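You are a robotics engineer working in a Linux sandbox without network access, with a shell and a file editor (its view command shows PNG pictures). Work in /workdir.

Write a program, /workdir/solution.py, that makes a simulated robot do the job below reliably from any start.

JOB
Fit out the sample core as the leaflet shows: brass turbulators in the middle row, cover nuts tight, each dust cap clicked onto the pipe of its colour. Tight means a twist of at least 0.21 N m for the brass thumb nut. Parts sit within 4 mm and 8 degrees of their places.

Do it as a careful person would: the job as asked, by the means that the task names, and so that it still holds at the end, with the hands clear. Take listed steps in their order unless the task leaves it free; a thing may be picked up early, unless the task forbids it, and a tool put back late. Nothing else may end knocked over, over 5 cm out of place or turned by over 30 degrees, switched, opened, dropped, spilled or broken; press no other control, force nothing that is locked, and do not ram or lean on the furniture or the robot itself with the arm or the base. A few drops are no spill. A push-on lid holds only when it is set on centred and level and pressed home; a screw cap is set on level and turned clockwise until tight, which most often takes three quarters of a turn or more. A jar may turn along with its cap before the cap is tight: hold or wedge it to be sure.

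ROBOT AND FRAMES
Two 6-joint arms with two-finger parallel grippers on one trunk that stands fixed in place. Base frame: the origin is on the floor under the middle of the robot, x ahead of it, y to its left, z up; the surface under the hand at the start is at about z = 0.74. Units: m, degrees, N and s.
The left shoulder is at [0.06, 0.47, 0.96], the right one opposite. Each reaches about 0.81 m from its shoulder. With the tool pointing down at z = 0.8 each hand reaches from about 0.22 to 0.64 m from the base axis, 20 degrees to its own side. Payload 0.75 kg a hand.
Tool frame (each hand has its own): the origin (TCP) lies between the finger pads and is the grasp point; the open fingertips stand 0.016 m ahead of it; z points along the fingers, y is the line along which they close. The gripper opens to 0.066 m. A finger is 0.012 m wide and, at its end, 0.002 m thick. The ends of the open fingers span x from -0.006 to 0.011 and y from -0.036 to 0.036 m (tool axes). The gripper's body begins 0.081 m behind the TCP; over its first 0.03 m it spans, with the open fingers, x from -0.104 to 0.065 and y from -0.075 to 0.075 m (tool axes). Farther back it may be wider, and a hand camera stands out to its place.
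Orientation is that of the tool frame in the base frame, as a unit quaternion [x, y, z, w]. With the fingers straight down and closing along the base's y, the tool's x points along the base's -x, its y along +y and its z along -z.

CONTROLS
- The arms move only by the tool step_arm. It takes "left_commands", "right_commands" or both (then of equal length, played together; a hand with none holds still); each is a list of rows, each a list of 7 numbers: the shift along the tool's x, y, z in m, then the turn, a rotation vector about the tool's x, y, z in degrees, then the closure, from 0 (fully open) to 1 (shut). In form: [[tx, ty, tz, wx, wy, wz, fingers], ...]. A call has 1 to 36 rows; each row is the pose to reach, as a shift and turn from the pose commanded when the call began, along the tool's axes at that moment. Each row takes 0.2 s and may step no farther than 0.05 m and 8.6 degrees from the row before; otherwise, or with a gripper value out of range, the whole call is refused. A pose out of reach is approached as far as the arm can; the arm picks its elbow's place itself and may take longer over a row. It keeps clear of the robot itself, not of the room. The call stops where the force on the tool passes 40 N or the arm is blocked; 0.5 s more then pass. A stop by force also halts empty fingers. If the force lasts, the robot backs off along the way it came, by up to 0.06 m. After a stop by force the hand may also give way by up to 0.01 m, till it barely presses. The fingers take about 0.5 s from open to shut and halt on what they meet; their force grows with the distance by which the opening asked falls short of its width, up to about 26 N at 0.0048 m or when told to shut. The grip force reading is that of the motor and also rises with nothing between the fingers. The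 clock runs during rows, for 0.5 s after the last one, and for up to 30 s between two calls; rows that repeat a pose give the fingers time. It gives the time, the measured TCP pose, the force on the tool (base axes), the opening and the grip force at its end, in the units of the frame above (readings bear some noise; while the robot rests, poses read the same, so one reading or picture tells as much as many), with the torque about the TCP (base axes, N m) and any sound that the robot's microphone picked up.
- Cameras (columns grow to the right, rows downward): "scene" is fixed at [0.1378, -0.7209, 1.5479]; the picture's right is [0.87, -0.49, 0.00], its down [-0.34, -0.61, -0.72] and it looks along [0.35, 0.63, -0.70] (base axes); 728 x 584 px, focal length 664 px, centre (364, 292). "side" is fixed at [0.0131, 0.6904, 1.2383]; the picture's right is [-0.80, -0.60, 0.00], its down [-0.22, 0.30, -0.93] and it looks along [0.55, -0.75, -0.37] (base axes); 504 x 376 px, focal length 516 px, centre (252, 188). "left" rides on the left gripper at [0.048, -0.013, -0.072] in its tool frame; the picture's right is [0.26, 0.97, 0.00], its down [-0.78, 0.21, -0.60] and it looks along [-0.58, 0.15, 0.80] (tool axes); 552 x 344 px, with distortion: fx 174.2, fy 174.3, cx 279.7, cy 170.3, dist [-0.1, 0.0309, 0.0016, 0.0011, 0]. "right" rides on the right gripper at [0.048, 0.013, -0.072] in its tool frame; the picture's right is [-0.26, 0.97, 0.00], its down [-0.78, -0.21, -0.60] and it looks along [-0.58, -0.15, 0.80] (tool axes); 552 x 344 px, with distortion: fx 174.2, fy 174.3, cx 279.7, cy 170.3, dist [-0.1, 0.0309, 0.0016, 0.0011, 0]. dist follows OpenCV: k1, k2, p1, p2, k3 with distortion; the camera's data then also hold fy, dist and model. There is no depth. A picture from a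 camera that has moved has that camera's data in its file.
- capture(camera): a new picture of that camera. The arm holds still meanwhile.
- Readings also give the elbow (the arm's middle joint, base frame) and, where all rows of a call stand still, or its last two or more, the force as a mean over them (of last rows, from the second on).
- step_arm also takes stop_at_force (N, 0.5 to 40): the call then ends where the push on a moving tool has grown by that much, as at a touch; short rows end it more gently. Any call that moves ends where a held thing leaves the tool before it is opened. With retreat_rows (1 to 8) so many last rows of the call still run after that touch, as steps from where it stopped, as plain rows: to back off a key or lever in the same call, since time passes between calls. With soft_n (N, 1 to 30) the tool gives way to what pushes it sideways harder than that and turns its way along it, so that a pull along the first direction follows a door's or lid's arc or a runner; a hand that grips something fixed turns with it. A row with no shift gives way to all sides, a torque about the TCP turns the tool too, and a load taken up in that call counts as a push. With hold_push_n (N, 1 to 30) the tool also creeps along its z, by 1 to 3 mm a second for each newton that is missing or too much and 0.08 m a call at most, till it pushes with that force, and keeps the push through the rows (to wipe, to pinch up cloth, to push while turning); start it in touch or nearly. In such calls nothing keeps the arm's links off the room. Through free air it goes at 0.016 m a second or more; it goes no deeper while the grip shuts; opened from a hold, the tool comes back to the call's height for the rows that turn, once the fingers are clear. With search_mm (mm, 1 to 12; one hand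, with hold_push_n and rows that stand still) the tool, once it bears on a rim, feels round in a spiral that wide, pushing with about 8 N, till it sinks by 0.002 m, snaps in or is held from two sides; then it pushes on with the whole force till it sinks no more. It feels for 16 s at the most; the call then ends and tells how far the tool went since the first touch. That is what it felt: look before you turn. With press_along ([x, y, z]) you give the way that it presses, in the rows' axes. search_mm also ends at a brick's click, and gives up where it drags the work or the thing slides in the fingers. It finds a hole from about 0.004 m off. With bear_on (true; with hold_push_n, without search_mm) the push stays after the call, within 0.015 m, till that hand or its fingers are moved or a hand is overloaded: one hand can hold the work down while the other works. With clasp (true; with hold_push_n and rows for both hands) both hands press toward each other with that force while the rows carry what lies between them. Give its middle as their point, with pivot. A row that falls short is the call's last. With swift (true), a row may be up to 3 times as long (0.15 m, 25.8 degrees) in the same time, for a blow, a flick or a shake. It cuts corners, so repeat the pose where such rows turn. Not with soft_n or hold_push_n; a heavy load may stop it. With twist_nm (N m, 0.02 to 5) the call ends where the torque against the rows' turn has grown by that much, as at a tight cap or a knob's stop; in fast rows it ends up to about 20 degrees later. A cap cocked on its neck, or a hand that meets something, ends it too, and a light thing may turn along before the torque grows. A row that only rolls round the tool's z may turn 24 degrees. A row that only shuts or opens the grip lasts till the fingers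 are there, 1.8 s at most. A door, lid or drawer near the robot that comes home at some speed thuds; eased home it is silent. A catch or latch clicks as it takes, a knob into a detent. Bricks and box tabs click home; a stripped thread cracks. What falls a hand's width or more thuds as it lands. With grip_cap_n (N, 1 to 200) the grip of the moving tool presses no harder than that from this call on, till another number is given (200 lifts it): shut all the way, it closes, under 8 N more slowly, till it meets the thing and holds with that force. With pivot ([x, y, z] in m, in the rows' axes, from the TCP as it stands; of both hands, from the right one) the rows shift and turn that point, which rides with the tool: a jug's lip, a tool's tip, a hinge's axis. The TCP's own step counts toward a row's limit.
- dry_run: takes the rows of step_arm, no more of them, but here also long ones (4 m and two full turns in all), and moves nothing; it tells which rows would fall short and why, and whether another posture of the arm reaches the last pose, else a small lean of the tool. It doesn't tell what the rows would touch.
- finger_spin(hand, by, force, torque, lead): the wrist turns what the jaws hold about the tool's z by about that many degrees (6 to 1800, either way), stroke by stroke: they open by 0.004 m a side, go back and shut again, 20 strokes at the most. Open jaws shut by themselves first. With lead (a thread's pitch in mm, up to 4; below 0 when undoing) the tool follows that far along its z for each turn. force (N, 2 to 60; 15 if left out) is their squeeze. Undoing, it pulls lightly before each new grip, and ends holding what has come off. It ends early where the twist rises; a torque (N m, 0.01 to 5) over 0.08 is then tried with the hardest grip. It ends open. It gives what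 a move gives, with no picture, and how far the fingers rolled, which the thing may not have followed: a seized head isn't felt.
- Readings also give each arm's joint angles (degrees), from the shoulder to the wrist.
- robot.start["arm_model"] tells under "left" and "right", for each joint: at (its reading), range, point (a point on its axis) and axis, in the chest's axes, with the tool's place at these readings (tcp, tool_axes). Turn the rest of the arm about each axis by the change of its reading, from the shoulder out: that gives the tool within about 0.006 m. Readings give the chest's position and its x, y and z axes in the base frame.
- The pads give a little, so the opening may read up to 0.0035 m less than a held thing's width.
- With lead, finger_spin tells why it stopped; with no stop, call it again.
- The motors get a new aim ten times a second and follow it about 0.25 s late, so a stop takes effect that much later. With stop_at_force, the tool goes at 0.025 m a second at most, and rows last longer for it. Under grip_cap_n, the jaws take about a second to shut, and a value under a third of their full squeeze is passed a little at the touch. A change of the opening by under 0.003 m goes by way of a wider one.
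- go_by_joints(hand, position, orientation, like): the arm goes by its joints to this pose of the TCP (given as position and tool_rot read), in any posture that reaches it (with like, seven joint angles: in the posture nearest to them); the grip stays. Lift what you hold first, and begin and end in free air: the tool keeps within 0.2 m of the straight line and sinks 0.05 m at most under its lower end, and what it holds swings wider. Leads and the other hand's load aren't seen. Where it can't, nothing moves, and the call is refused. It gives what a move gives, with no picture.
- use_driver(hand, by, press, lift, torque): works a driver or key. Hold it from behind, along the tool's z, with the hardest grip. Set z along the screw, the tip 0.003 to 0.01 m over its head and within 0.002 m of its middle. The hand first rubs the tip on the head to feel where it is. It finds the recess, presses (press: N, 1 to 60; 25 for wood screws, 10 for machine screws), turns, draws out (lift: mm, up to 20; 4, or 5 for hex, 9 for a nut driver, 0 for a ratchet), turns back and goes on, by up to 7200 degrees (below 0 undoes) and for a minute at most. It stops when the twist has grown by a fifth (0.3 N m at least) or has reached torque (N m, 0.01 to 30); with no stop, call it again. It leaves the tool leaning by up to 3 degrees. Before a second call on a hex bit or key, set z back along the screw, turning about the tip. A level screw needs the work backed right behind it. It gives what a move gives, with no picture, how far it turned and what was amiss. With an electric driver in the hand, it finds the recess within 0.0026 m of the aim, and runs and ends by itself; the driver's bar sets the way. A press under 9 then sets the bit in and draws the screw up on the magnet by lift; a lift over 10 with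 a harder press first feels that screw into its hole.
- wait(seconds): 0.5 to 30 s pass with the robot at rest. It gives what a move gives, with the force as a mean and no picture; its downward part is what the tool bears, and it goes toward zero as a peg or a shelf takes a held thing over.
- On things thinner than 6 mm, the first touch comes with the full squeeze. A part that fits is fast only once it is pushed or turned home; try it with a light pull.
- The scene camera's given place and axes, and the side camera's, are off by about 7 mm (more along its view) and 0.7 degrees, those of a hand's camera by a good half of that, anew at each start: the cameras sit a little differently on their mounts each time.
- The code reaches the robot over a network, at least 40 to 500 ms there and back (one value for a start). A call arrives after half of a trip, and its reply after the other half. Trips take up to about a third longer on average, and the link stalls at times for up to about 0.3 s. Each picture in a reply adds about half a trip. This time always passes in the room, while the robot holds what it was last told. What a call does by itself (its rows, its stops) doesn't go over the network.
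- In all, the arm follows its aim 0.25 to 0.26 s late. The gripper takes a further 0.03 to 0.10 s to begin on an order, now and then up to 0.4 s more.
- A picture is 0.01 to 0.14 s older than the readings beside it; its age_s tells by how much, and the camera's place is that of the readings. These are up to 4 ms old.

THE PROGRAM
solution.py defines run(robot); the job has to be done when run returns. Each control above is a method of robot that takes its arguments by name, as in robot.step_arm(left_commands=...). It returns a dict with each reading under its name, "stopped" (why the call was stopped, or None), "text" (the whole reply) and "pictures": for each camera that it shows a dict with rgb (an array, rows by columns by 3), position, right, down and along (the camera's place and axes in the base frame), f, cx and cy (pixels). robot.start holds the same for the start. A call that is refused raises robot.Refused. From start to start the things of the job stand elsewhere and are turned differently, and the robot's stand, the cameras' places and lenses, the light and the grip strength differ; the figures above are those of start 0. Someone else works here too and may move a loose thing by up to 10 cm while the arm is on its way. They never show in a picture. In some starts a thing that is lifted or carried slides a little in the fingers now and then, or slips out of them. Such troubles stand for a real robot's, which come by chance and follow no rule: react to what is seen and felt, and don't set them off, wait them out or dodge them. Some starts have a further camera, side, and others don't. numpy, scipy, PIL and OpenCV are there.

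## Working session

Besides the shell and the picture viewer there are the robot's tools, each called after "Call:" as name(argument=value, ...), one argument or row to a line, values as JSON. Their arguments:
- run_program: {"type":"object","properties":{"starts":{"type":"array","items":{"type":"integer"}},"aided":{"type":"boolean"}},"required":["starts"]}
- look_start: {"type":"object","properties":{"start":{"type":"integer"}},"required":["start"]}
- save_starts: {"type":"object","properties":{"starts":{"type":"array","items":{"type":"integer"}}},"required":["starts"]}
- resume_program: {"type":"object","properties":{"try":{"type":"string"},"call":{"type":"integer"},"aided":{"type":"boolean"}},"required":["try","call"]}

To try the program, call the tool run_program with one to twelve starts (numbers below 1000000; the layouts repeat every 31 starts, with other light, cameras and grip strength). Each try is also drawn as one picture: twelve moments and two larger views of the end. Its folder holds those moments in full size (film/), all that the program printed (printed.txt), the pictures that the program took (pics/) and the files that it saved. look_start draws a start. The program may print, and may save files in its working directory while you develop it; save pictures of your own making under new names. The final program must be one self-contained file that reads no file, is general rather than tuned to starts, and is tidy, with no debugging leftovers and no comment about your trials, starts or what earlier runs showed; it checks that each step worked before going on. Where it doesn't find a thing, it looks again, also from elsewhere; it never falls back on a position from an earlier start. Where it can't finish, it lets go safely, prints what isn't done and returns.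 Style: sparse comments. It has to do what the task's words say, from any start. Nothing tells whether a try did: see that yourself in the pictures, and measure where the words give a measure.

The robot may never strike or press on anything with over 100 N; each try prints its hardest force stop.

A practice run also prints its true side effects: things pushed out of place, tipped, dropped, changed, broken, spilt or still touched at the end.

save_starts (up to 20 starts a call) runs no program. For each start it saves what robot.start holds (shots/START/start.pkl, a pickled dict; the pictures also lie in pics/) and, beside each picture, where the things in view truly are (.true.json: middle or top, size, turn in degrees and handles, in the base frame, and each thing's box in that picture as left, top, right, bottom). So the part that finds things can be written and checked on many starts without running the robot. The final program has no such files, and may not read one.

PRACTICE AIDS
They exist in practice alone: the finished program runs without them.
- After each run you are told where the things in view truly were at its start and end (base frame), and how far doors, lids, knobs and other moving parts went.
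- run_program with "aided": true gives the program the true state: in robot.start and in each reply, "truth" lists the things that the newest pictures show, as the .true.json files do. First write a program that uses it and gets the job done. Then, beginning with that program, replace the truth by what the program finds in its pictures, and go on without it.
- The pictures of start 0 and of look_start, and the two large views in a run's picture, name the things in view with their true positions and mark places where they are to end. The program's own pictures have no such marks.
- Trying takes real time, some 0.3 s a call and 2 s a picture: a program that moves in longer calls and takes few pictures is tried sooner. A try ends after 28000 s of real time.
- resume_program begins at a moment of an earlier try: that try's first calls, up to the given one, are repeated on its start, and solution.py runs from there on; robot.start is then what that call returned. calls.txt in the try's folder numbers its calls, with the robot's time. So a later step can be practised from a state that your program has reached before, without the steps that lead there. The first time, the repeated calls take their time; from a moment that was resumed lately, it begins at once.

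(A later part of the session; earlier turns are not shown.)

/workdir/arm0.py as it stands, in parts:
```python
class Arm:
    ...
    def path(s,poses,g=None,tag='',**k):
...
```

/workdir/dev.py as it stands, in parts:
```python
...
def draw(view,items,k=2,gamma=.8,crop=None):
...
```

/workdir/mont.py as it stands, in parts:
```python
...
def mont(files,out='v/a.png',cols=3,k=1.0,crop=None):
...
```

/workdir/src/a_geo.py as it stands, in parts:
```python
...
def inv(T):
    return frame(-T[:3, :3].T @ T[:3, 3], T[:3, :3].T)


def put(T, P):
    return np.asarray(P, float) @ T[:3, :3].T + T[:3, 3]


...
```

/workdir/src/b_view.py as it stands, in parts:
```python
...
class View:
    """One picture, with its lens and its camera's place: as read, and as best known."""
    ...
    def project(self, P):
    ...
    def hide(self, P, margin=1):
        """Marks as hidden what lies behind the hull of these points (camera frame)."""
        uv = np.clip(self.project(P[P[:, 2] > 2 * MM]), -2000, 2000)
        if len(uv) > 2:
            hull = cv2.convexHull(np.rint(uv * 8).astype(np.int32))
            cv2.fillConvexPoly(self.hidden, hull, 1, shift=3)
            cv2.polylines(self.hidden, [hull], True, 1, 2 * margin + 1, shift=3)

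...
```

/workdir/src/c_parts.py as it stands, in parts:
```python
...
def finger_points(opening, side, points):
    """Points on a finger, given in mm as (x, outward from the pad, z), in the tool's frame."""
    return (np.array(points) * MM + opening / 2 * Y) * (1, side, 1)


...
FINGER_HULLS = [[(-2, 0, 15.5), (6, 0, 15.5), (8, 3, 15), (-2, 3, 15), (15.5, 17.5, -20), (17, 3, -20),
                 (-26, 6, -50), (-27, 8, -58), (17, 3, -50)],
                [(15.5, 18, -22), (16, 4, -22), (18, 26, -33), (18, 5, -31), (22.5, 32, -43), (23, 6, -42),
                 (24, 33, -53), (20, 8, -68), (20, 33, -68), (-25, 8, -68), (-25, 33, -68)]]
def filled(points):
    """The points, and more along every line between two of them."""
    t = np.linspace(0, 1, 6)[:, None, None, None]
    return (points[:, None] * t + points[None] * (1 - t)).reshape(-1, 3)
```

```bash
cd /workdir; cat src/c_parts.py src/d_arm.py
```

```text
# ---------------------------------------------------------------- the parts' shapes

TABLE = 0.74
SHEET = TABLE + 0.072
HALF_SHEET = (0.062, 0.100)
BACK_ROW = [np.array([0.032, 0.038 * k, 0]) for k in (-1.5, -0.5, 0.5, 1.5)]
MIDDLE_ROW = [np.array([0.0, 0.038 * k, 0]) for k in (-1, 0, 1)]
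FRONT_ROW = [hole * (-1, 1, 1) for hole in BACK_ROW]
TUBES = BACK_ROW + MIDDLE_ROW + FRONT_ROW
TUBE_RADIUS = 10.4 * MM


def core_model(eye):
    e = Edges()
    for n, hole in enumerate(TUBES):
        e.circle(hole, TUBE_RADIUS, LIGHT, -0.6, 20, tag=n)
    e.slab(eye, HALF_SHEET, -3 * MM, 0, WARM, 0.2, tag=-1)
    return e


def finger_points(opening, side, points):
    """Points on a finger, given in mm as (x, outward from the pad, z), in the tool's frame."""
    return (np.array(points) * MM + opening / 2 * Y) * (1, side, 1)


def fingers_model(opening):
    def model(eye):
        e = Edges()
        for side in (-1, 1):
            for ends, out, step in (([(4.1, 0.15, 15.5), (-0.2, 0.05, 15.3)], Z - side * Y, 0.8 * MM),
                                    ([(-2.6, 0.3, 12.6), (-21.9, 5.7, -40.2)], -X - side * Y, 4 * MM),
                                    ([(8.55, 3.55, 12.3), (13.1, 12.9, -9.8)], X + side * Y + Z, 2 * MM)):
                e.line(*finger_points(opening, side, ends), out, LIGHT, -0.5, step)
        return e
    return model


FINGER_HULLS = [[(-2, 0, 15.5), (6, 0, 15.5), (8, 3, 15), (-2, 3, 15), (15.5, 17.5, -20), (17, 3, -20),
                 (-26, 6, -50), (-27, 8, -58), (17, 3, -50)],
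                [(15.5, 18, -22), (16, 4, -22), (18, 26, -33), (18, 5, -31), (22.5, 32, -43), (23, 6, -42),
                 (24, 33, -53), (20, 8, -68), (20, 33, -68), (-25, 8, -68), (-25, 33, -68)]]


def filled(points):
    """The points, and more along every line between two of them."""
    t = np.linspace(0, 1, 6)[:, None, None, None]
    return (points[:, None] * t + points[None] * (1 - t)).reshape(-1, 3)


# ---------------------------------------------------------------- arms

WRIST = 0.2
STRETCH = 0.595
OPEN = 0.066


class Chain:
    """An arm's kinematics."""

    def __init__(self, model, chest):
        self.used = [i for i, axis in enumerate(model["axis"]) if norm(axis) > 0.5]
        self.at = np.radians(model["at"])[self.used]
        self.limits = np.radians(model["range"])[self.used]
        self.axes = unit(np.array(model["axis"])[self.used])
        self.points = np.array(model["point"])[self.used] + chest
        self.tcp = frame(chest + model["tcp"], squared_up(np.transpose(model["tool_axes"])))
        self.shoulder = self.points[1]

    def forward(self, q):
        T, axes, points = np.eye(4), [], []
        for axis, point, turn in zip(self.axes, self.points, q - self.at):
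            axes.append(T[:3, :3] @ axis)
            points.append(put(T, point))
            R = rot(axis * turn)
            T = T @ frame(point - R @ point, R)
        return T @ self.tcp, np.array(axes), np.array(points)

    def inverse(self, T, q):
        for _ in range(60):
            now, axes, points = self.forward(q)
            miss = np.r_[T[:3, 3] - now[:3, 3], rotvec(T[:3, :3] @ now[:3, :3].T)]
            if np.abs(miss).max() < 1e-6:
                return q
            J = np.vstack([np.cross(axes, now[:3, 3] - points).T, axes.T])
            step = np.linalg.solve(J.T @ J + 1e-7 * np.eye(6), J.T @ miss)
            q = q + step * min(1.0, 0.25 / np.abs(step).max())
        raise Trouble("a pose is out of reach")


def between(A, B, t):
    """A pose on the way from A to B; the wrist goes straight, so it stays within reach."""
    R = A[:3, :3] @ rot(t * rotvec(A[:3, :3].T @ B[:3, :3]))
    return frame((1 - t) * put(A, -WRIST * Z) + t * put(B, -WRIST * Z) + WRIST * R[:, 2], R)


def apart(A, B, shift, turn):
    """How many steps of this shift and turn lie between two poses."""
    d = untwist(inv(A) @ B)
    return max(norm(d[:3]) / shift, norm(d[3:]) / turn)


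class Arm:
    """One arm, moved in true poses: the joints' offsets and their friction are made up for."""

    DEAD = np.array([0.015, 0.015, 0.025, 0.05, 0.05, 0.08]) * DEG

    def __init__(self, robot, side):
        self.robot, self.side = robot, side
        self.sign = 1 if side == "left" else -1
        self.chain = Chain(robot.start["arm_model"][side], np.round(robot.start["chest position"], 2))
        self.offset = np.zeros(6)
        self.lead = np.array([[-0.2, -2.2, -0.6, -0.35, -0.35, -0.35], [0.2, 0.3, 0.6, 0.35, 0.35, 0.35]]) * DEG
        self.closure = 0.0
        self.note(robot.start)
        self.aim = self.q
        self.adrift = False
        self.mount_read = inv(self.chain.forward(self.q)[0]) @ View(robot.start["pictures"][side]).read
        self.mount = self.mount_read

    def note(self, reply):
        self.reply = reply
        read = frame(reply[self.side + "_position"], Rotation.from_quat(reply[self.side + "_tool_rot"]).as_matrix())
        self.q = self.chain.inverse(read, np.radians(reply[self.side + "_joint angles"])[self.chain.used])
        self.opening = reply[self.side + "_opening"]
        self.force = np.array(reply[self.side + "_force"])

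    @property
    def tool(self):
        return self.chain.forward(self.q + self.offset)[0]

    def bearing(self, p):
        d = p - self.chain.shoulder
        return np.arctan2(d[1], d[0])

    def stretch(self, T):
        return norm(put(T, -WRIST * Z) - self.chain.shoulder)

    def look(self):
        view = View(self.robot.capture(camera=self.side)["pictures"][self.side])
        view.q = self.q = self.chain.inverse(view.read @ inv(self.mount_read), self.q)
        view.pose = self.tool @ self.mount
        for side in (-1, 1):
            for hull in FINGER_HULLS:
                view.hide(put(inv(self.mount), filled(finger_points(self.opening, side, hull))))
        return view

    def joints(self, poses):
        path = [self.q]
        for T in poses:
            q = self.chain.inverse(T, path[-1] + self.offset) - self.offset
            if np.any(np.abs(q - self.chain.limits.mean(1)) > np.ptp(self.chain.limits, axis=1) / 2 - 2 * DEG):
                raise Trouble("a joint would pass its limit")
            path.append(q)
        return path[1:]

    def send(self, aims, closure=None, **options):
        """Plays the motors' aims, with more rows wherever a step is too long."""
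        self.closure = self.closure if closure is None else float(np.clip(closure, 0, 1))
        steps, last = [], self.aim
        for aim in aims:
            n = 1 + int(apart(self.chain.forward(last)[0], self.chain.forward(aim)[0], 0.044, 7.8 * DEG))
            steps += [last + (aim - last) * (k + 1) / n for k in range(n)]
            last = aim
        for first in range(0, len(steps), 36):
            part, back = steps[first:first + 36], inv(self.chain.forward(self.aim)[0])
            rows = [(untwist(back @ self.chain.forward(q)[0]) / sigmas(1, DEG)).tolist() + [self.closure] for q in part]
            self.note(self.robot.step_arm(**{self.side + "_commands": rows}, **options))
            self.aim = part[-1]
            if self.reply["stopped"]:
                self.aim, self.adrift = self.q + self.lead.mean(0), True
                break
        return self.reply

    def follow(self, poses, closure=None, hold=2, learn=False, **options):
        """Goes through the poses; each motor is aimed ahead by what its friction swallows."""
        at, aim, way, aims = self.q, self.aim, np.zeros(6), []
        for q in self.joints(poses):
            moves = np.abs(q - at) > self.DEAD
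            way = np.where(moves, np.sign(q - at), way)
            aim = np.where(moves, q + np.where(way > 0, self.lead[1], self.lead[0]), aim)
            at = np.where(moves, q, at)
            aims.append(aim)
        self.send(aims + [aim] * hold, closure, **options)
        if learn and not self.reply["stopped"]:
            for row, sign in enumerate((-1, 1)):
                self.lead[row] += 0.8 * (way == sign) * np.clip(at - self.q, -0.5 * DEG, 0.5 * DEG)
        return self.reply

    def go(self, *goals, pace=0.035, **options):
        """Goes by way of the goals, easing into the last."""
        poses, last = [], self.tool
        for goal in goals:
            n = 1 + int(apart(last, goal, pace, min(7.5 * DEG, pace / 0.2)))
            poses += [between(last, goal, (k + 1) / n) for k in range(n)]
            last = goal
        return self.follow(poses, **options)

    def miss(self, goal, point=np.zeros(3)):
        return put(goal, point) - put(self.tool, point)

    def settle(self, goal, within=0.5 * MM, point=np.zeros(3), tries=5):
        for _ in range(tries):
            if norm(self.miss(goal, point)) < within and apart(self.tool, goal, 4 * within, 0.7 * DEG) < 1:
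                return True
            self.go(goal, learn=True)
        return norm(self.miss(goal, point)) < 2 * within

    def grip(self, opening, rows=2, **options):
        return self.send([self.aim] * rows, 1 - opening / OPEN, **options)


class Survey:
    """Finds the core's place, the joints' offsets and the cameras' mounts from sightings of core and fingers."""

    def __init__(self, arms):
        self.arms = arms
        self.core = None
        self.sightings = []
        self.mounts = {arm: np.zeros(6) for arm in arms}

    def add(self, arm, q, fit):
        """A sighting of the core, or of the fingers where q is None."""
        weight = np.linalg.inv(0.3 * fit.cov + np.diag(sigmas(0.25 * MM, 0.1 * DEG) ** 2))
        self.sightings.append((arm, q, fit.T, weight))
        for _ in range(3 if len(self.sightings) < 30 else 1):
            self.improve()

    def improve(self):
        sigma = np.r_[1, 1, 1.5 * MM, 1, np.tile(np.r_[np.array([1.5, 1, 1, 3, 3, 4]) * DEG,
                                                         2.5 * MM, 2.5 * MM, 4.5 * MM, [0.4 * DEG] * 3], 2)]
        state = np.concatenate([[0, 0, 0 if self.core is None else self.core[2, 3] - SHEET, 0]]
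                               + [np.r_[arm.offset, self.mounts[arm]] for arm in self.arms])
        H, g = np.diag(sigma ** -2.0), -state / sigma ** 2
        for arm, q, seen, weight in self.sightings:
            J, at = np.zeros((6, len(state))), 4 + 12 * self.arms.index(arm)
            T = inv(arm.mount)
            if q is not None:
                tool, axes, points = arm.chain.forward(q + arm.offset)
                T = T @ inv(tool) @ self.core
                back = self.core[:3, :3].T
                J[:3, :3], J[5, 3] = back, 1
                J[:, at:at + 6] = -np.vstack([back @ np.cross(axes, self.core[:3, 3] - points).T, back @ axes.T])
            back = T[:3, :3].T
            J[:3, at + 6:at + 9] = J[3:, at + 9:at + 12] = -back
            J[:3, at + 9:at + 12] = -back @ np.cross(np.eye(3), T[:3, 3]).T
            miss = untwist(inv(seen) @ T)
            trust = 1 / (1 + miss @ weight @ miss / 50) if len(self.sightings) > 14 else 1
            H += trust * J.T @ weight @ J
            g -= trust * J.T @ weight @ miss
        step = np.linalg.solve(H, g)
        if self.core is not None:
            self.core = flat(self.core[:3, 3] + step[:3], yaw_of(self.core) + step[3])
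        for arm, d in zip(self.arms, step[4:].reshape(-1, 12)):
            arm.offset = arm.offset + d[:6]
            self.mounts[arm] = self.mounts[arm] + d[6:]
            arm.mount = arm.mount_read @ twist(self.mounts[arm])
```

```bash
cd /workdir; cat src/e_bench.py harness.py mk.sh x1.py x2.py dev.py bundle.py
```

```text
# ---------------------------------------------------------------- finding things

def viewpoint(point, distance, azimuth, lean, roll=0.0):
    """The tool's pose that shows a point in the clear part of the hand camera's picture."""
    R = leaning(azimuth, lean) @ rot(Z * roll)
    return frame(point - R @ (np.array([0.048, 0, -0.072]) + distance * unit(np.array([-0.17, 0, 1]))), R)


class Bench:
    """Both arms, and what their cameras have found."""

    def __init__(self, robot):
        self.robot = robot
        self.left, self.right = self.arms = [Arm(robot, "left"), Arm(robot, "right")]
        self.survey = Survey(self.arms)

    @property
    def core(self):
        return self.survey.core

    def park(self, arm):
        azimuth = -arm.sign * 12 * DEG
        home = frame(arm.chain.shoulder + 0.33 * heading(azimuth) + 0.03 * Z, leaning(azimuth, 10 * DEG))
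        here = arm.tool
        arm.go(shifted(here, max(0.0, SHEET + 0.12 - here[2, 3]) * Z), home, pace=0.045, hold=0)

    def regard(self, arm, point, distance, swing=0.0, lean=30 * DEG, roll=0.0):
        """Takes a picture of a point, leaning farther where the arm is too short."""
        while True:
            goal = viewpoint(point, distance, arm.bearing(point) + swing, lean, roll)
            if arm.stretch(goal) < STRETCH - 0.01:
                break
            lean, distance = min(lean + 2 * DEG, 50 * DEG), distance + 4 * MM
        arm.go(goal, pace=0.045, hold=3)
        return arm.look()

    def sight_fingers(self, arm, view):
        view.hidden, hidden = np.zeros_like(view.hidden), view.hidden
        model, T = fingers_model(arm.opening), inv(arm.mount_read)
        doubt = np.r_[3 * MM, 3 * MM, 4 * MM, [0.4 * DEG] * 3]
        fit = refine(view, model, search(view, model, T, np.diag(doubt), 1.2 * MM), 3 * doubt, prior=T)
        view.hidden = hidden
        if fit.share > 0.8:
            self.survey.add(arm, None, fit)
        return fit.share > 0.8

    def sight_core(self, arm, view, places=None, swing=0.0):
        fits = []
        for place in places or [self.core]:
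            T = inv(view.pose) @ place
            if swing:
                T = search(view, core_model, T, spread(T, sigmas(swing / 8, DEG), swing), 3 * MM)
            fits.append(refine(view, core_model, T, sigmas(0.02, 10 * DEG), (4, 2.5, 1.5) if swing else (2.5, 1.5)))
        fit = max(fits, key=lambda f: f.count)
        if fit.count < 110 or fit.share < 0.6:
            return False
        if self.core is None:
            place = view.pose @ fit.T
            self.survey.core = flat([*place[:2, 3], SHEET], yaw_of(place))
        self.survey.add(arm, view.q, fit)
        view.pose = arm.chain.forward(view.q + arm.offset)[0] @ arm.mount
        return True

    def calibrate(self, arm):
        ahead = np.array([0.56, 0.0, SHEET])
        for distance, shift, swing in ((0.28, 0, 0), (0.34, 0.12, 15), (0.34, -0.12, -15), (0.42, 0, 0)):
            centre = ahead + shift * Y if self.core is None else self.core[:3, 3]
            view = self.regard(arm, centre, distance, swing * DEG, 33 * DEG)
            self.sight_fingers(arm, view)
            places = scan(view, core_model, centre, (0.16, 0.2), np.arange(-24, 25, 4) * DEG, keep=3)
            if self.sight_core(arm, view, places, 3 * DEG):
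                break
        else:
            raise Trouble("the core is not in sight")
        seen = 0
        for n, (distance, swing, lean, roll) in enumerate((
                (0.2, 0, 38, 0), (0.21, 32, 28, 0), (0.24, 30, 42, -28), (0.33, 0, 45, 30), (0.26, -10, 15, -25),
                (0.21, -32, 28, 0), (0.22, -30, 44, 25), (0.18, 0, 30, 0))):
            view = self.regard(arm, self.core[:3, 3], distance, swing * DEG, lean * DEG, roll * DEG)
            if n % 3 == 0:
                self.sight_fingers(arm, view)
            seen += self.sight_core(arm, view, swing=(2 if n < 4 else 0.7) * DEG)
        if seen < 5:
            raise Trouble("the %s arm could not be calibrated" % arm.side)


# ---- development harness
import pickle as _pk, time as _tm, traceback as _tb
np.set_printoptions(precision=2, suppress=True, linewidth=220)
_F = open('log.txt', 'w'); _LOG = []; _N = [0]
def PR(*a): print('[%d]' % _N[0], *a, file=_F, flush=True)
class _Rb:
    def __init__(s, r): s.r = r; s.start = r.start; s.Refused = r.Refused; s.truth = r.start.get('truth')
    def __getattr__(s, k):
        f = getattr(s.r, k)
        def call(**kw):
            r = f(**kw); _N[0] += 1
            if r.get('truth'): s.truth = r['truth']
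            if k != 'capture':
                ex = [l for l in r['text'].split('\n') if l and not l.startswith(('time_s', 'left_', 'right_', 'chest', 'left joints', 'right joints', 'truth'))]
                if ex or r['stopped']: PR('   >>', k, r['stopped'], str(ex)[:500])
            return r
        return call
_look = Arm.look
def _l(s, *a, **k):
    v = _look(s, *a, **k)
    _LOG.append(dict(n=_N[0], side=s.side, rgb=v.rgb, read=v.read, pose=v.pose, q=v.q, tool=s.tool, mount=s.mount, opening=s.opening, f=v.f, c=v.c, dist=v.dist, truth=getattr(s.robot, 'truth', None)))
    return v
Arm.look = _l
_send = Arm.send
def _s(s, aims, closure=None, **o):
    r = _send(s, aims, closure, **o); T = s.tool
    PR('  mv', s.side[0], len(aims), T[:3, 3] * 1e3, 'lag', (s.aim - s.q) / DEG, 'F', s.force, 'M', r[s.side + '_moment'], 'op %.1f %.1f' % (s.opening * 1e3, r[s.side + '_gripper_force']), 't', r['time_s'], o or '')
    return r
Arm.send = _s
_BENCH = []
_binit = Bench.__init__
def _bi(s, *a): _binit(s, *a); _BENCH.append(s)
Bench.__init__ = _bi
def _wrap(body):
    def run(robot):
        try: body(_Rb(robot))
        except Exception: PR(_tb.format_exc()); print(_tb.format_exc()[-600:])
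        b = _BENCH[-1]
        for e in _LOG: e.pop('rgb')
        _pk.dump(dict(pics=_LOG, core=b.core, arms={a.side: dict(offset=a.offset, mount=a.mount, lead=a.lead) for a in b.arms}), open('log.pkl', 'wb'))
    return run
#!/bin/bash
cd /workdir; cat src/[a-y]_*.py harness.py "$@" > solution.py; python -c "import ast;ast.parse(open('solution.py').read())"
def body(robot):
    B=Bench(robot);L,R=B.arms;rng=np.random.default_rng(1)
    B.park(R);B.calibrate(L);PR('core',B.core[:3,3]*1e3,yaw_of(B.core)/DEG,L.offset/DEG)
    def pose(a,hole,z,th):
        p=put(B.core,hole)+z*Z
        while a.stretch(frame(p,leaning(a.bearing(p),th)))>STRETCH: th+=DEG
        return frame(p,leaning(a.bearing(p),th))
    def test(a,holes):
        for k,h in enumerate(holes):
            G=pose(a,h,.14,35*DEG);hold=(2,4)[k%2]
            a.go(G,hold=hold,learn=True);PR('far',hold,a.miss(G)*1e3)
            for i in range(3): a.go(G,hold=hold,learn=True);PR('it',i,a.miss(G)*1e3,untwist(inv(a.tool)@G)[3:]/DEG)
            a.note(robot.wait(seconds=2));PR('wait',a.miss(G)*1e3)
            for dz in(.004,.008,.012,.02,.02):
                G=shifted(G,-dz*Z);a.go(G,pace=.006,hold=hold,learn=True);PR('down',a.miss(G)*1e3)
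            G=shifted(G,.064*Z);a.go(G,pace=.02,hold=hold,learn=True);PR('up',a.miss(G)*1e3,a.lead/DEG)
    test(L,[TUBES[3],TUBES[9],TUBES[6],TUBES[10]])
    T=L.chain.forward(L.aim)[0];r=robot.go_by_joints(hand='left',position=T[:3,3].tolist(),orientation=Rotation.from_matrix(T[:3,:3]).as_quat().tolist(),like=L.reply['left_joint angles']);L.note(r);PR('gbj',(L.aim-L.q)/DEG,r['time_s']);L.send([L.aim])
    PR(robot.dry_run(left_commands=[[0,0,0,0,0,0,0],[0,0,.3,0,0,0,0]])['text'])
    B.regard(L,put(B.core,[0,.135,0]),.15,-20*DEG,40*DEG);B.regard(L,put(B.core,[0,.135,0]),.15,30*DEG,40*DEG)
    tr=robot.truth;rk=np.mean([t['centre'] for t in TR if 'turb' in t['name']],0);rk[2]=SHEET
    for d,sw,ln in((.25,0,15),(.17,0,30),(.17,-50,35),(.15,-65,35),(.2,40,30)):B.regard(L,rk,d,sw*DEG,ln*DEG)
    B.park(L);B.calibrate(R);PR('core',B.core[:3,3]*1e3,yaw_of(B.core)/DEG,L.offset/DEG,R.offset/DEG)
    test(R,[TUBES[0],TUBES[7]])
    B.regard(R,put(B.core,[0,-.135,0]),.15,-20*DEG,40*DEG);B.regard(R,put(B.core,[0,-.135,0]),.15,30*DEG,40*DEG)
    for t in TR:
        if 'turb' in t['name']: continue
        p=np.array(t['centre']);big='header' in t['name']
        if p[1]>.05: continue
        R.go(shifted(R.tool,max(0,.93-R.tool[2,3])*Z))
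        for d,sw,ln in(((.22,0,15),(.18,40,35),(.18,-40,35)) if big else ((.2,0,10),(.14,0,20))): B.regard(R,p,d,sw*DEG,ln*DEG)
    B.park(R)
def body0(robot):
    global TR
    TR=robot.truth;PR(TR);body(robot)
run=_wrap(body0)
def body(robot):
    B=Bench(robot);L,R=B.arms;rng=np.random.default_rng(3);a=L
    B.park(R)
    T=L.tool;L.note(robot.go_by_joints(hand='left',position=T[:3,3].tolist(),orientation=Rotation.from_matrix(T[:3,:3]).as_quat().tolist(),like=L.reply['left_joint angles']));L.aim=L.chain.inverse(T,L.q);PR('sync',(L.aim-L.q)/DEG,L.reply['time_s'])
    LEAD=np.array([[-.17,-2.3,-.3,-.15,-.2,-.2],[.17,.3,.3,.15,.2,.2]])*DEG;L.lead=LEAD.copy();CEN=np.array([0,-.3,0,0,0,0])*DEG
    for trial in range(28):
        var=trial%4
        if var==0: r=rng.uniform(.62,.73);az=rng.uniform(-50,-30)*DEG;sw=rng.uniform(-15,0)*DEG;th=45*DEG
        p=L.chain.shoulder+r*heading(az);p[2]=.895
        G=frame(p,leaning(az+sw,th))
        while L.stretch(G)>.592: th+=DEG;G=frame(p,leaning(az+sw,th))
        poi=G[:3,:3].T@(-.075*Z);Rz=rot(-Z*az);err=lambda G:Rz@L.miss(G,poi)*1e3
        L.go(shifted(G,.06*Z+rng.normal(size=3)*.02),hold=0)
        H=[]
        L.go(shifted(G,.03*Z),hold=0);L.go(shifted(G,.012*Z),pace=.006,hold=2);H.append(err(shifted(G,.012*Z)))
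        def cart(d,n=2,hold=1):
            A=L.chain.forward(L.aim)[0];aims=[L.chain.inverse(shifted(A,d*(k+1)/n),L.aim) for k in range(n)];L.send(aims+aims[-1:]*hold)
        if var in(0,2):
            for h in(.008,.004,0,-.01):
                Gh=shifted(G,h*Z);L.go(Gh,pace=.003,hold=2 if var==0 else 1)
                H.append(err(Gh))
                if var==2 and h==.008: L.lead[:,3:]=0
            L.lead=LEAD.copy()
        elif var==1:
            last=.012;t=heading(az+np.pi/2)
            for h in(.008,.004,0,-.01):
                e=L.miss(shifted(G,last*Z),poi);d=.8*e*(X+Y)+(h-last+.5*e[2])*Z
                et=e@t;lag=(L.aim-L.q)[0]*-1*r
                want=np.sign(et)*.0018+et if abs(et)>.0004 else lag*.5
                d=d-t*(d@t)+t*(want-lag);cart(d,2 if h>=0 else 4);last=h;H.append(err(shifted(G,h*Z)))
        else:
            t=heading(az+np.pi/2);u=heading(az);last=.012
            for h in(.008,.004,0,-.01):
                A=L.chain.forward(L.aim)[0];e=L.miss(shifted(G,last*Z),poi)
                d=(.8*e if h<.008 else e*Z+.8*u*(e@u))*np.array([1,1,.6])+(h-last)*Z;last=h
                amp=[.004,-.0035,.003,-.0026,.0022,-.0018,.0014,-.001,0,0] if h>=0 else [0]*5
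                L.send([L.chain.inverse(shifted(A,d*min(1,(k+1)/4)+w*t),L.aim) for k,w in enumerate(amp)]);H.append(err(shifted(G,h*Z)))
        PR('R',var,'%.0f'%(L.q[2]/DEG),' | '.join(' '.join('%5.2f'%x for x in w) for w in H))
run=_wrap(body)
import pickle,json,glob,os,sys,time
import numpy as np,cv2
from mont import mont
np.set_printoptions(precision=2,suppress=True,linewidth=220)
for _f in sorted(glob.glob('/workdir/src/[a-y]_*.py')): exec(compile(open(_f).read(),_f,'exec'))
def start(s): return pickle.load(open(f'/workdir/shots/{s}/start.pkl','rb'))
def truth(s):
    T={}
    for c in ('scene','side','left','right'):
        for t in json.load(open(f'/workdir/shots/{s}/pics/000_{c}.true.json'))['things']: T[(t['name'],tuple(t['centre']))]=t
    return list(T.values())
def draw(view,items,k=2,gamma=.8,crop=None):
    im=(255*(view.rgb[...,::-1]/255.)**gamma).astype(np.uint8)
    im=cv2.resize(im,None,fx=k,fy=k,interpolation=cv2.INTER_CUBIC)
    for model,T in items:
        e=edges_of(model,T);t,a,st,sh=find_edges(view,T,e,1.5);uv=view.project(put(T,e.P));m=np.abs(np.sum((t-uv)*a,1))
        for u,s,h,d in zip(uv,st,sh,m):
            if np.abs(u).max()<2000: cv2.circle(im,tuple(int(x*16) for x in (u+.5)*k-.5),14,(0,255,0) if s>.25 and d<.9 else (0,0,255) if h else (255,128,0),-1,cv2.LINE_AA,4)
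    return im if crop is None else im[int(crop[1]*k):int(crop[3]*k),int(crop[0]*k):int(crop[2]*k)]
from dev import *
def bundle(make,th,sig,items,reaches=(2,1.5,1.5),bias=False):
    th=np.array(th,float);th0=th.copy();n=len(th);Ts=[T for v,T in items];sig=np.maximum(sig,1e-8)
    for reach in reaches:
        H=np.diag(sig**-2.);g=-(th-th0)/sig**2;loc=[];al=[]
        for (v,_),T in zip(items,Ts):
            eye=inv(T)[:3,3];e=make(th)(eye).done();t,a,st,sh=find_edges(v,T,e,reach)
            f=lambda P,T:np.sum((v.project(put(T,P))-t)*a,1)
            r=f(e.P,T);Jt=[]
            for d in np.eye(n)*1e-7:
                P=make(th+d)(eye).done().P;Jt.append((f(P,T)-r)/1e-7 if len(P)==len(r) else r*0)
            Jt=np.column_stack(Jt);Jp=np.column_stack([(f(e.P,T@twist(d))-r)/1e-6 for d in np.eye(6)*1e-6])
            w=st/(1+(r/(.4*reach))**2)**2/.3**2
            A=Jp.T@(Jp*w[:,None])+np.diag(sigmas(.02,.1)**-2);B=Jp.T@(Jt*w[:,None]);gp=-Jp.T@(w*r);Ai=np.linalg.inv(A)
            H=H+Jt.T@(Jt*w[:,None])-B.T@Ai@B;g=g-Jt.T@(w*r)-B.T@Ai@gp;loc.append((Ai,B,gp));al+=list(np.abs(r[st>.25]))
        d=np.linalg.solve(H,g);th=th+d;Ts=[T@twist(Ai@(gp-B@d)) for T,(Ai,B,gp) in zip(Ts,loc)]
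    return th,Ts,np.median(al),np.sqrt(np.diag(np.linalg.inv(H)))
def handpics(run):
    return [m for m in pickle.load(open(f'runs/{run}/log.pkl','rb')) if m[0]=='pic' and m[1] in('left','right')]
```

```bash
cd /workdir; cat runs/010_start0/log.txt | cut -c1-220 | head -70
```

```text
[1]   mv r 9 [ 380.2 -398.8  990.3] lag [-0.02  0.78  0.14 -0.94 -0.23  0.5 ] F [1.3 1.2 2.1] M [-0.03, 0.12, -0.02] op 65.9 0.0 t 2.9 
[2] sync [ 0.03 -0.18  0.07 -0.01 -0.05  0.03] 3.7
[3]   mv l 9 [490.7  16.1 940.6] lag [ 0.   -0.34 -0.61 -0.45 -0.55  0.37] F [-4.1  4.3  1.1] M [0.09, 0.13, 0.01] op 66.2 0.0 t 6.4 
[4]   mv l 1 [501.2  25.5 917.2] lag [-0.08 -0.04 -0.16 -0.07 -0.55  0.31] F [ 0.4 -0.5  2.7] M [0.1, 0.07, -0.03] op 66.2 0.1 t 7.3 
[5]   mv l 4 [500.1  25.2 897.4] lag [ 0.13 -0.15 -0.29  0.29 -0.38 -0.37] F [ 0.4 -0.4  2.2] M [0.09, 0.12, -0.03] op 66.2 0.0 t 8.8 
[6]   mv l 5 [503.   24.4 900.8] lag [-0.04 -2.34 -0.62 -0.08 -0.02  0.02] F [ 2.  -2.3 -2.3] M [0.1, 0.17, -0.04] op 66.2 0.0 t 10.5 
[7]   mv l 3 [501.8  23.5 893.6] lag [ 0.02 -0.03 -0.64  0.89  0.12 -0.84] F [0.8 0.5 2.6] M [0.1, 0.12, 0.0] op 66.2 0.1 t 11.7 
[8]   mv l 3 [501.8  23.3 888.3] lag [-0.23 -0.23 -0.45  0.23 -0.1  -0.06] F [-1.6  0.8  2.1] M [0.12, 0.07, 0.0] op 66.2 0.0 t 13.0 
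[9]   mv l 4 [501.5  25.  875.7] lag [-0.12 -0.39  0.23  0.29 -0.7  -0.04] F [-0.2 -1.3  2.6] M [0.13, 0.1, -0.03] op 66.2 0.1 t 14.5 
[9] R 0 82  5.29  0.47  9.58 |  1.30 -0.99  2.20 |  1.80  0.10  5.40 |  1.91  0.36  6.70 |  4.20 -0.64  9.28
[10]   mv l 3 [461.   19.2 930.9] lag [ 0.03 -2.71 -0.04  0.6   0.19 -0.74] F [ 5.2 -5.4 -2.7] M [-0.13, -0.07, 0.02] op 66.2 0.0 t 15.8 
[11]   mv l 2 [501.3  25.1 914.3] lag [-0.29 -0.39 -0.6   1.46 -0.14 -1.34] F [-5.4  5.1  0.5] M [-0.05, -0.1, -0.01] op 66.2 0.0 t 16.8 
[12]   mv l 4 [501.9  25.5 897. ] lag [ 0.02 -0.35 -0.08 -0.67 -0.3   0.91] F [ 0.9 -1.7  3.2] M [0.1, 0.08, -0.01] op 66.2 0.1 t 18.3 
[13]   mv l 3 [502.3  25.1 894. ] lag [ 0.22 -0.3  -0.85 -0.41  0.09  0.79] F [-4.5  5.4  1.4] M [-0.14, -0.09, 0.02] op 66.2 0.1 t 19.6 
[14]   mv l 3 [503.3  21.1 893.4] lag [ 0.05 -0.45 -0.79 -0.11  0.21  0.38] F [-4.6  5.4 -0.3] M [-0.13, -0.11, 0.04] op 66.2 0.0 t 20.9 
[15]   mv l 3 [503.8  21.2 892.9] lag [-0.21 -0.38 -0.79  0.04  0.17  0.11] F [-3.   2.6  1.3] M [0.01, -0.04, -0.04] op 66.2 0.0 t 22.2 
[16]   mv l 5 [505.5  21.1 887.4] lag [-0.04 -0.28 -0.34 -0.39 -0.24  0.63] F [-0.6  0.2  1.2] M [0.12, 0.09, -0.04] op 66.2 0.1 t 23.9 
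[16] R 1 80  4.05 -1.07  9.99 |  3.92 -1.29  8.98 |  0.38  0.82  5.58 |  0.07  0.47  2.08 | -1.43 -0.61 -2.42
[17]   mv l 3 [567.9  29.5 934.8] lag [-0.17 -0.35 -1.08  0.41  0.4  -0.27] F [-6.6  6.5 -0.6] M [-0.06, -0.1, 0.03] op 66.2 0.1 t 25.1 
[18]   mv l 2 [503.2  22.7 917.1] lag [ 0.18 -3.27  0.93 -0.   -0.97  0.19] F [ 6.  -6.  -0.7] M [0.07, 0.07, 0.02] op 66.2 0.0 t 26.2 
[19]   mv l 4 [500.9  23.7 897.2] lag [ 0.09 -0.45  0.18  0.23 -0.49 -0.48] F [ 1.2 -0.4  3.2] M [0.1, 0.1, -0.05] op 66.2 0.0 t 27.7 
[20]   mv l 4 [501.5  23.9 896.6] lag [-0.11 -2.69 -0.04 -0.74 -0.13  0.84] F [ 6.2 -6.1 -2.7] M [0.09, 0.12, -0.04] op 66.2 0.0 t 29.2 
[21]   mv l 3 [501.   23.1 896.8] lag [ 0.04 -2.34 -0.39  0.31 -0.42 -0.33] F [ 1.  -0.2 -2.5] M [0.03, 0.02, -0.01] op 66.2 0.1 t 30.4 
[22]   mv l 2 [500.   24.2 884. ] lag [-0.33 -0.44 -0.04  0.61 -0.17 -0.56] F [ 0.8 -0.7  2.2] M [0.12, 0.09, -0.07] op 66.2 0.1 t 31.5 
[23]   mv l 3 [500.5  24.7 875.1] lag [-0.17 -0.37  0.07 -0.28 -0.4   0.2 ] F [ 0.8 -0.6  2.1] M [0.09, 0.09, -0.02] op 66.2 0.2 t 32.8 
[23] R 2 83  3.60  1.14  9.78 |  2.58  0.46  6.40 |  2.32  1.27  2.20 |  4.72  1.06 10.98 |  4.74  0.72  9.88
[24]   mv l 2 [494.9  11.6 924.5] lag [ 0.06 -2.64 -1.15  0.42  0.48 -0.28] F [-0.4  0.3 -3.6] M [-0.09, -0.01, -0.03] op 66.2 0.0 t 34.1 
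[25]   mv l 1 [502.3  24.6 917.2] lag [-0.1  -2.8  -0.03  0.1  -0.16  0.23] F [ 6.  -6.9 -1. ] M [0.1, 0.06, -0.02] op 66.2 0.0 t 35.0 
[26]   mv l 4 [501.1  26.  896.5] lag [ 0.23 -0.3  -0.1   0.53 -0.6  -0.37] F [ 2.1 -0.5  2.5] M [0.12, 0.16, -0.04] op 66.2 0.0 t 36.5 
[27]   mv l 10 [501.9  22.1 895.1] lag [ 0.07 -0.44 -0.62 -0.07  0.02  0.02] F [-4.9  3.1  0.7] M [-0.04, -0.07, -0.02] op 66.2 0.0 t 39.1 
[28]   mv l 10 [502.5  21.  894.1] lag [-0.07 -0.45 -0.71 -0.01  0.   -0.06] F [-4.9  3.8  0.4] M [-0.03, -0.03, 0.03] op 66.2 0.1 t 41.8 
[29]   mv l 10 [504.4  21.7 892.8] lag [-0.02 -0.42 -0.68 -0.08 -0.06  0.04] F [-4.1  4.7  1.4] M [-0.06, -0.04, -0.03] op 66.2 0.1 t 44.5 
[30]   mv l 5 [505.5  20.6 887.5] lag [-0.04 -0.3  -0.27  0.21 -0.3  -0.46] F [-0.1 -0.4  1.9] M [0.13, 0.09, -0.03] op 66.2 0.1 t 46.2 
[30] R 3 80  5.41 -1.07 10.48 |  2.10  1.42  7.88 |  1.05  1.76  4.87 |  0.21 -0.08  2.17 | -1.69  0.05 -2.52
[30] Traceback (most recent call last):
  File "solution.py", line 733, in run
    try: body(_Rb(robot))
         ~~~~^^^^^^^^^^^^
  File "solution.py", line 751, in body
    L.go(shifted(G,.06*Z+rng.normal(size=3)*.02),hold=0)
    ~~~~^^^^^^^^^^^^^^^^^^^^^^^^^^^^^^^^^^^^^^^^^^^^^^^^
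  File "solution.py", line 549, in go
    return self.follow(poses, **options)
           ~~~~~~~~~~~^^^^^^^^^^^^^^^^^^
  File "solution.py", line 530, in follow
    for q in self.joints(poses):
             ~~~~~~~~~~~^^^^^^^
  File "solution.py", line 503, in joints
    q = self.chain.inverse(T, path[-1] + self.offset) - self.offset
        ~~~~~~~~~~~~~~~~~~^^^^^^^^^^^^^^^^^^^^^^^^^^^
  File "solution.py", line 440, in inverse
    raise Trouble("a pose is out of reach")
<run_path>.Trouble: a pose is out of reach
```

View /workdir/start0/pics/000_scene.png

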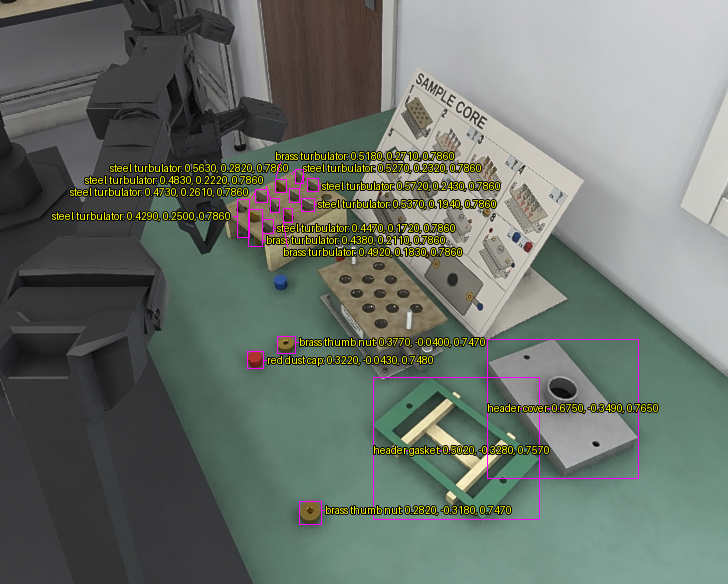

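```bash
cd /workdir; cat mont.py; python -c "
from dev import *
for r in ('006_start9','006_start4','006_start21'):
    L=pickle.load(open(f'runs/{r}/log.pkl','rb'));print(r,L['core'][:3,3]*1e3,[(p['n'],p['side'][0]) for p in L['pics']])
print(L['pics'][0]['truth'][0]);print([(t['name'],t['centre'],t.get('size'),t.get('turn')) for t in L['pics'][0]['truth']][-6:])
"; ls runs/006_start9/pics | head -70 | tr '\n' ' '
```

```text
import sys,cv2,numpy as np
def mont(files,out='v/a.png',cols=3,k=1.0,crop=None):
    ims=[]
    for f in files:
        im=cv2.imread(f) if isinstance(f,str) else f
        if crop: im=im[crop[1]:crop[3],crop[0]:crop[2]]
        im=cv2.resize(im,None,fx=k,fy=k,interpolation=cv2.INTER_CUBIC if k>1 else cv2.INTER_AREA)
        if isinstance(f,str): cv2.putText(im,f.split('/')[-1][:-4],(4,16),0,.55,(0,255,255),1)
        ims.append(im)
    H=max(i.shape[0] for i in ims);W=max(i.shape[1] for i in ims)
    ims=[cv2.copyMakeBorder(i,0,H-i.shape[0]+2,0,W-i.shape[1]+2,cv2.BORDER_CONSTANT) for i in ims]
    while len(ims)%cols: ims.append(np.zeros_like(ims[0]))
    cv2.imwrite(out,np.vstack([np.hstack(ims[i:i+cols]) for i in range(0,len(ims),cols)]))
if __name__=='__main__':
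    import argparse
    a=argparse.ArgumentParser();a.add_argument('f',nargs='+');a.add_argument('-o',default='v/a.png');a.add_argument('-c',type=int,default=3);a.add_argument('-k',type=float,default=1);a.add_argument('-r',type=int,nargs=4)
    a=a.parse_args();mont(a.f,a.o,a.c,a.k,a.r)
006_start9 [530.62 -74.21 812.89] [(3, 'l'), (5, 'l'), (7, 'l'), (9, 'l'), (11, 'l'), (13, 'l'), (15, 'l'), (17, 'l'), (19, 'l'), (68, 'l'), (70, 'l'), (72, 'l'), (74, 'l'), (76, 'l'), (78, 'l'), (80, 'l'), (83, 'r'), (85, 'r'), (87, 'r'), (89, 'r'), (91, 'r'), (93, 'r'), (95, 'r'), (97, 'r'), (99, 'r'), (123, 'r'), (125, 'r'), (128, 'r'), (130, 'r'), (132, 'r')]
006_start4 [634.9   23.7  812.87] [(3, 'l'), (5, 'l'), (7, 'l'), (9, 'l'), (11, 'l'), (13, 'l'), (15, 'l'), (17, 'l'), (19, 'l'), (68, 'l'), (70, 'l'), (72, 'l'), (74, 'l'), (76, 'l'), (78, 'l'), (80, 'l'), (83, 'r'), (85, 'r'), (87, 'r'), (89, 'r'), (91, 'r'), (93, 'r'), (95, 'r'), (97, 'r'), (99, 'r'), (123, 'r'), (125, 'r'), (128, 'r'), (130, 'r'), (132, 'r'), (135, 'r'), (137, 'r'), (139, 'r'), (142, 'r'), (144, 'r'), (147, 'r'), (149, 'r'), (152, 'r'), (154, 'r')]
006_start21 [581.47 -19.49 813.38] [(3, 'l'), (5, 'l'), (7, 'l'), (9, 'l'), (11, 'l'), (13, 'l'), (15, 'l'), (17, 'l'), (19, 'l'), (68, 'l'), (70, 'l'), (72, 'l'), (74, 'l'), (76, 'l'), (78, 'l'), (80, 'l'), (83, 'r'), (85, 'r'), (87, 'r'), (89, 'r'), (91, 'r'), (93, 'r'), (95, 'r'), (97, 'r'), (99, 'r'), (123, 'r'), (125, 'r'), (128, 'r'), (130, 'r'), (132, 'r'), (135, 'r'), (137, 'r'), (139, 'r'), (142, 'r'), (144, 'r'), (147, 'r'), (149, 'r'), (152, 'r'), (154, 'r')]
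{'name': 'steel turbulator', 'centre': [0.404, 0.216, 0.786], 'size': [0.028, 0.018, 0.08], 'yaw': -66.0, 'tilt': 0, 'foot_top_z': [0.746, 0.826]}
[('brass turbulator', [0.481, 0.267, 0.786], [0.028, 0.018, 0.08], None), ('header gasket', [0.528, -0.34, 0.757], [0.2, 0.124, 0.002], None), ('header cover', [0.723, -0.29, 0.765], [0.2, 0.12, 0.05], None), ('brass thumb nut', [0.485, -0.054, 0.747], [0.028, 0.028, 0.015], None), ('brass thumb nut', [0.48, -0.108, 0.747], [0.028, 0.028, 0.015], None), ('red dust cap', [0.481, 0.003, 0.748], [0.023, 0.023, 0.017], None)]
000_left.json 000_left.png 000_right.json 000_right.png 000_scene.json 000_scene.png 000_side.json 000_side.png 004_left.json 004_left.png 006_left.json 006_left.png 008_left.json 008_left.png 011_left.json 011_left.png 014_left.json 014_left.png 016_left.json 016_left.png 019_left.json 019_left.png 021_left.json 021_left.png 024_left.json 024_left.png 086_left.json 086_left.png 089_left.json 089_left.png 091_left.json 091_left.png 093_left.json 093_left.png 096_left.json 096_left.png 098_left.json 098_left.png 100_left.json 100_left.png 104_right.json 104_right.png 106_right.json 106_right.png 109_right.json 109_right.png 111_right.json 111_right.png 113_right.json 113_right.png 116_right.json 116_right.png 118_right.json 118_right.png 120_right.json 120_right.png 123_right.json 123_right.png 151_right.json 151_right.png 153_right.json 153_right.png 156_right.json 156_right.png 159_right.json 159_right.png 161_right.json 161_right.png 
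```

```bash
cd /workdir; cat >> dev.py <<'EOF'
def runviews(run):
    L=pickle.load(open(f'/workdir/runs/{run}/log.pkl','rb'))
    fs=[f for f in sorted(glob.glob(f'/workdir/runs/{run}/pics/*.png'),key=lambda f:int(os.path.basename(f).split('_')[0])) if not os.path.basename(f).startswith('000') and f.endswith(('left.png','right.png'))]
    V=[]
    for f,p in zip(fs,L['pics']):
        r=p['read'];v=View(dict(rgb=cv2.imread(f)[...,::-1],position=r[:3,3],right=r[:3,0],down=r[:3,1],along=r[:3,2],f=p['f'][0],fy=p['f'][1],cx=p['c'][0]+.5,cy=p['c'][1]+.5,dist=p['dist']))
        v.pose=p['pose'];v.file=f
        for k in('n','side','q','tool','mount','opening','truth'): setattr(v,k,p[k])
        for side in(-1,1):
            for hull in FINGER_HULLS: v.hide(put(inv(v.mount),filled(finger_points(v.opening,side,hull))))
        V.append(v)
    return L,V
def zoom(v,p,half=40,k=6,gamma=.8,items=()):
    u=v.project(put(inv(v.pose),p));h=np.broadcast_to(half,2);x=int(np.clip(u[0]-h[0],0,v.size[0]-2*h[0]));y=int(np.clip(u[1]-h[1],0,v.size[1]-2*h[1]))
    return draw(v,items,k,gamma,(x,y,x+2*h[0],y+2*h[1]))
EOF
python -c "
from dev import *
L,V=runviews('006_start21')
mont([v.file for v in V[9:16]]+[V[25].file,V[26].file],cols=3)
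"
```

```text
(no output)
```

View /workdir/v/a.png

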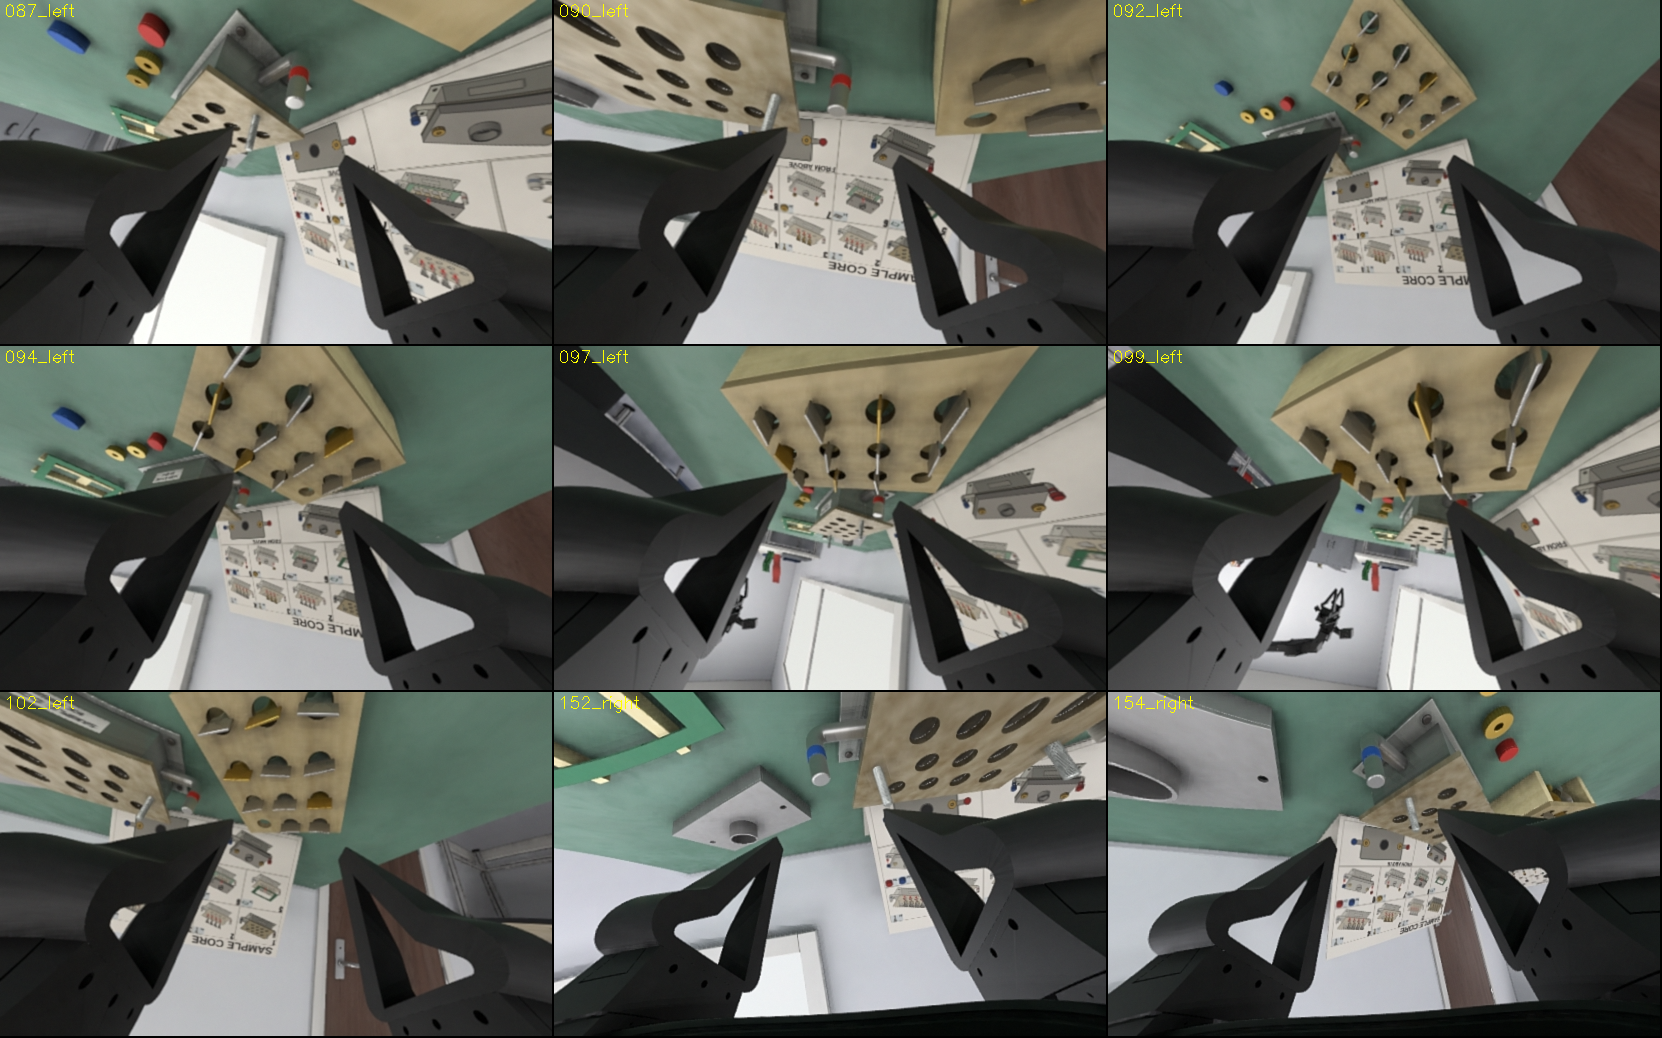

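```bash
cd /workdir; python -c "
from dev import *
L,V=runviews('006_start21')
mont([v.file for v in V[27:39]],cols=3)
"
```

```text
(no output)
```

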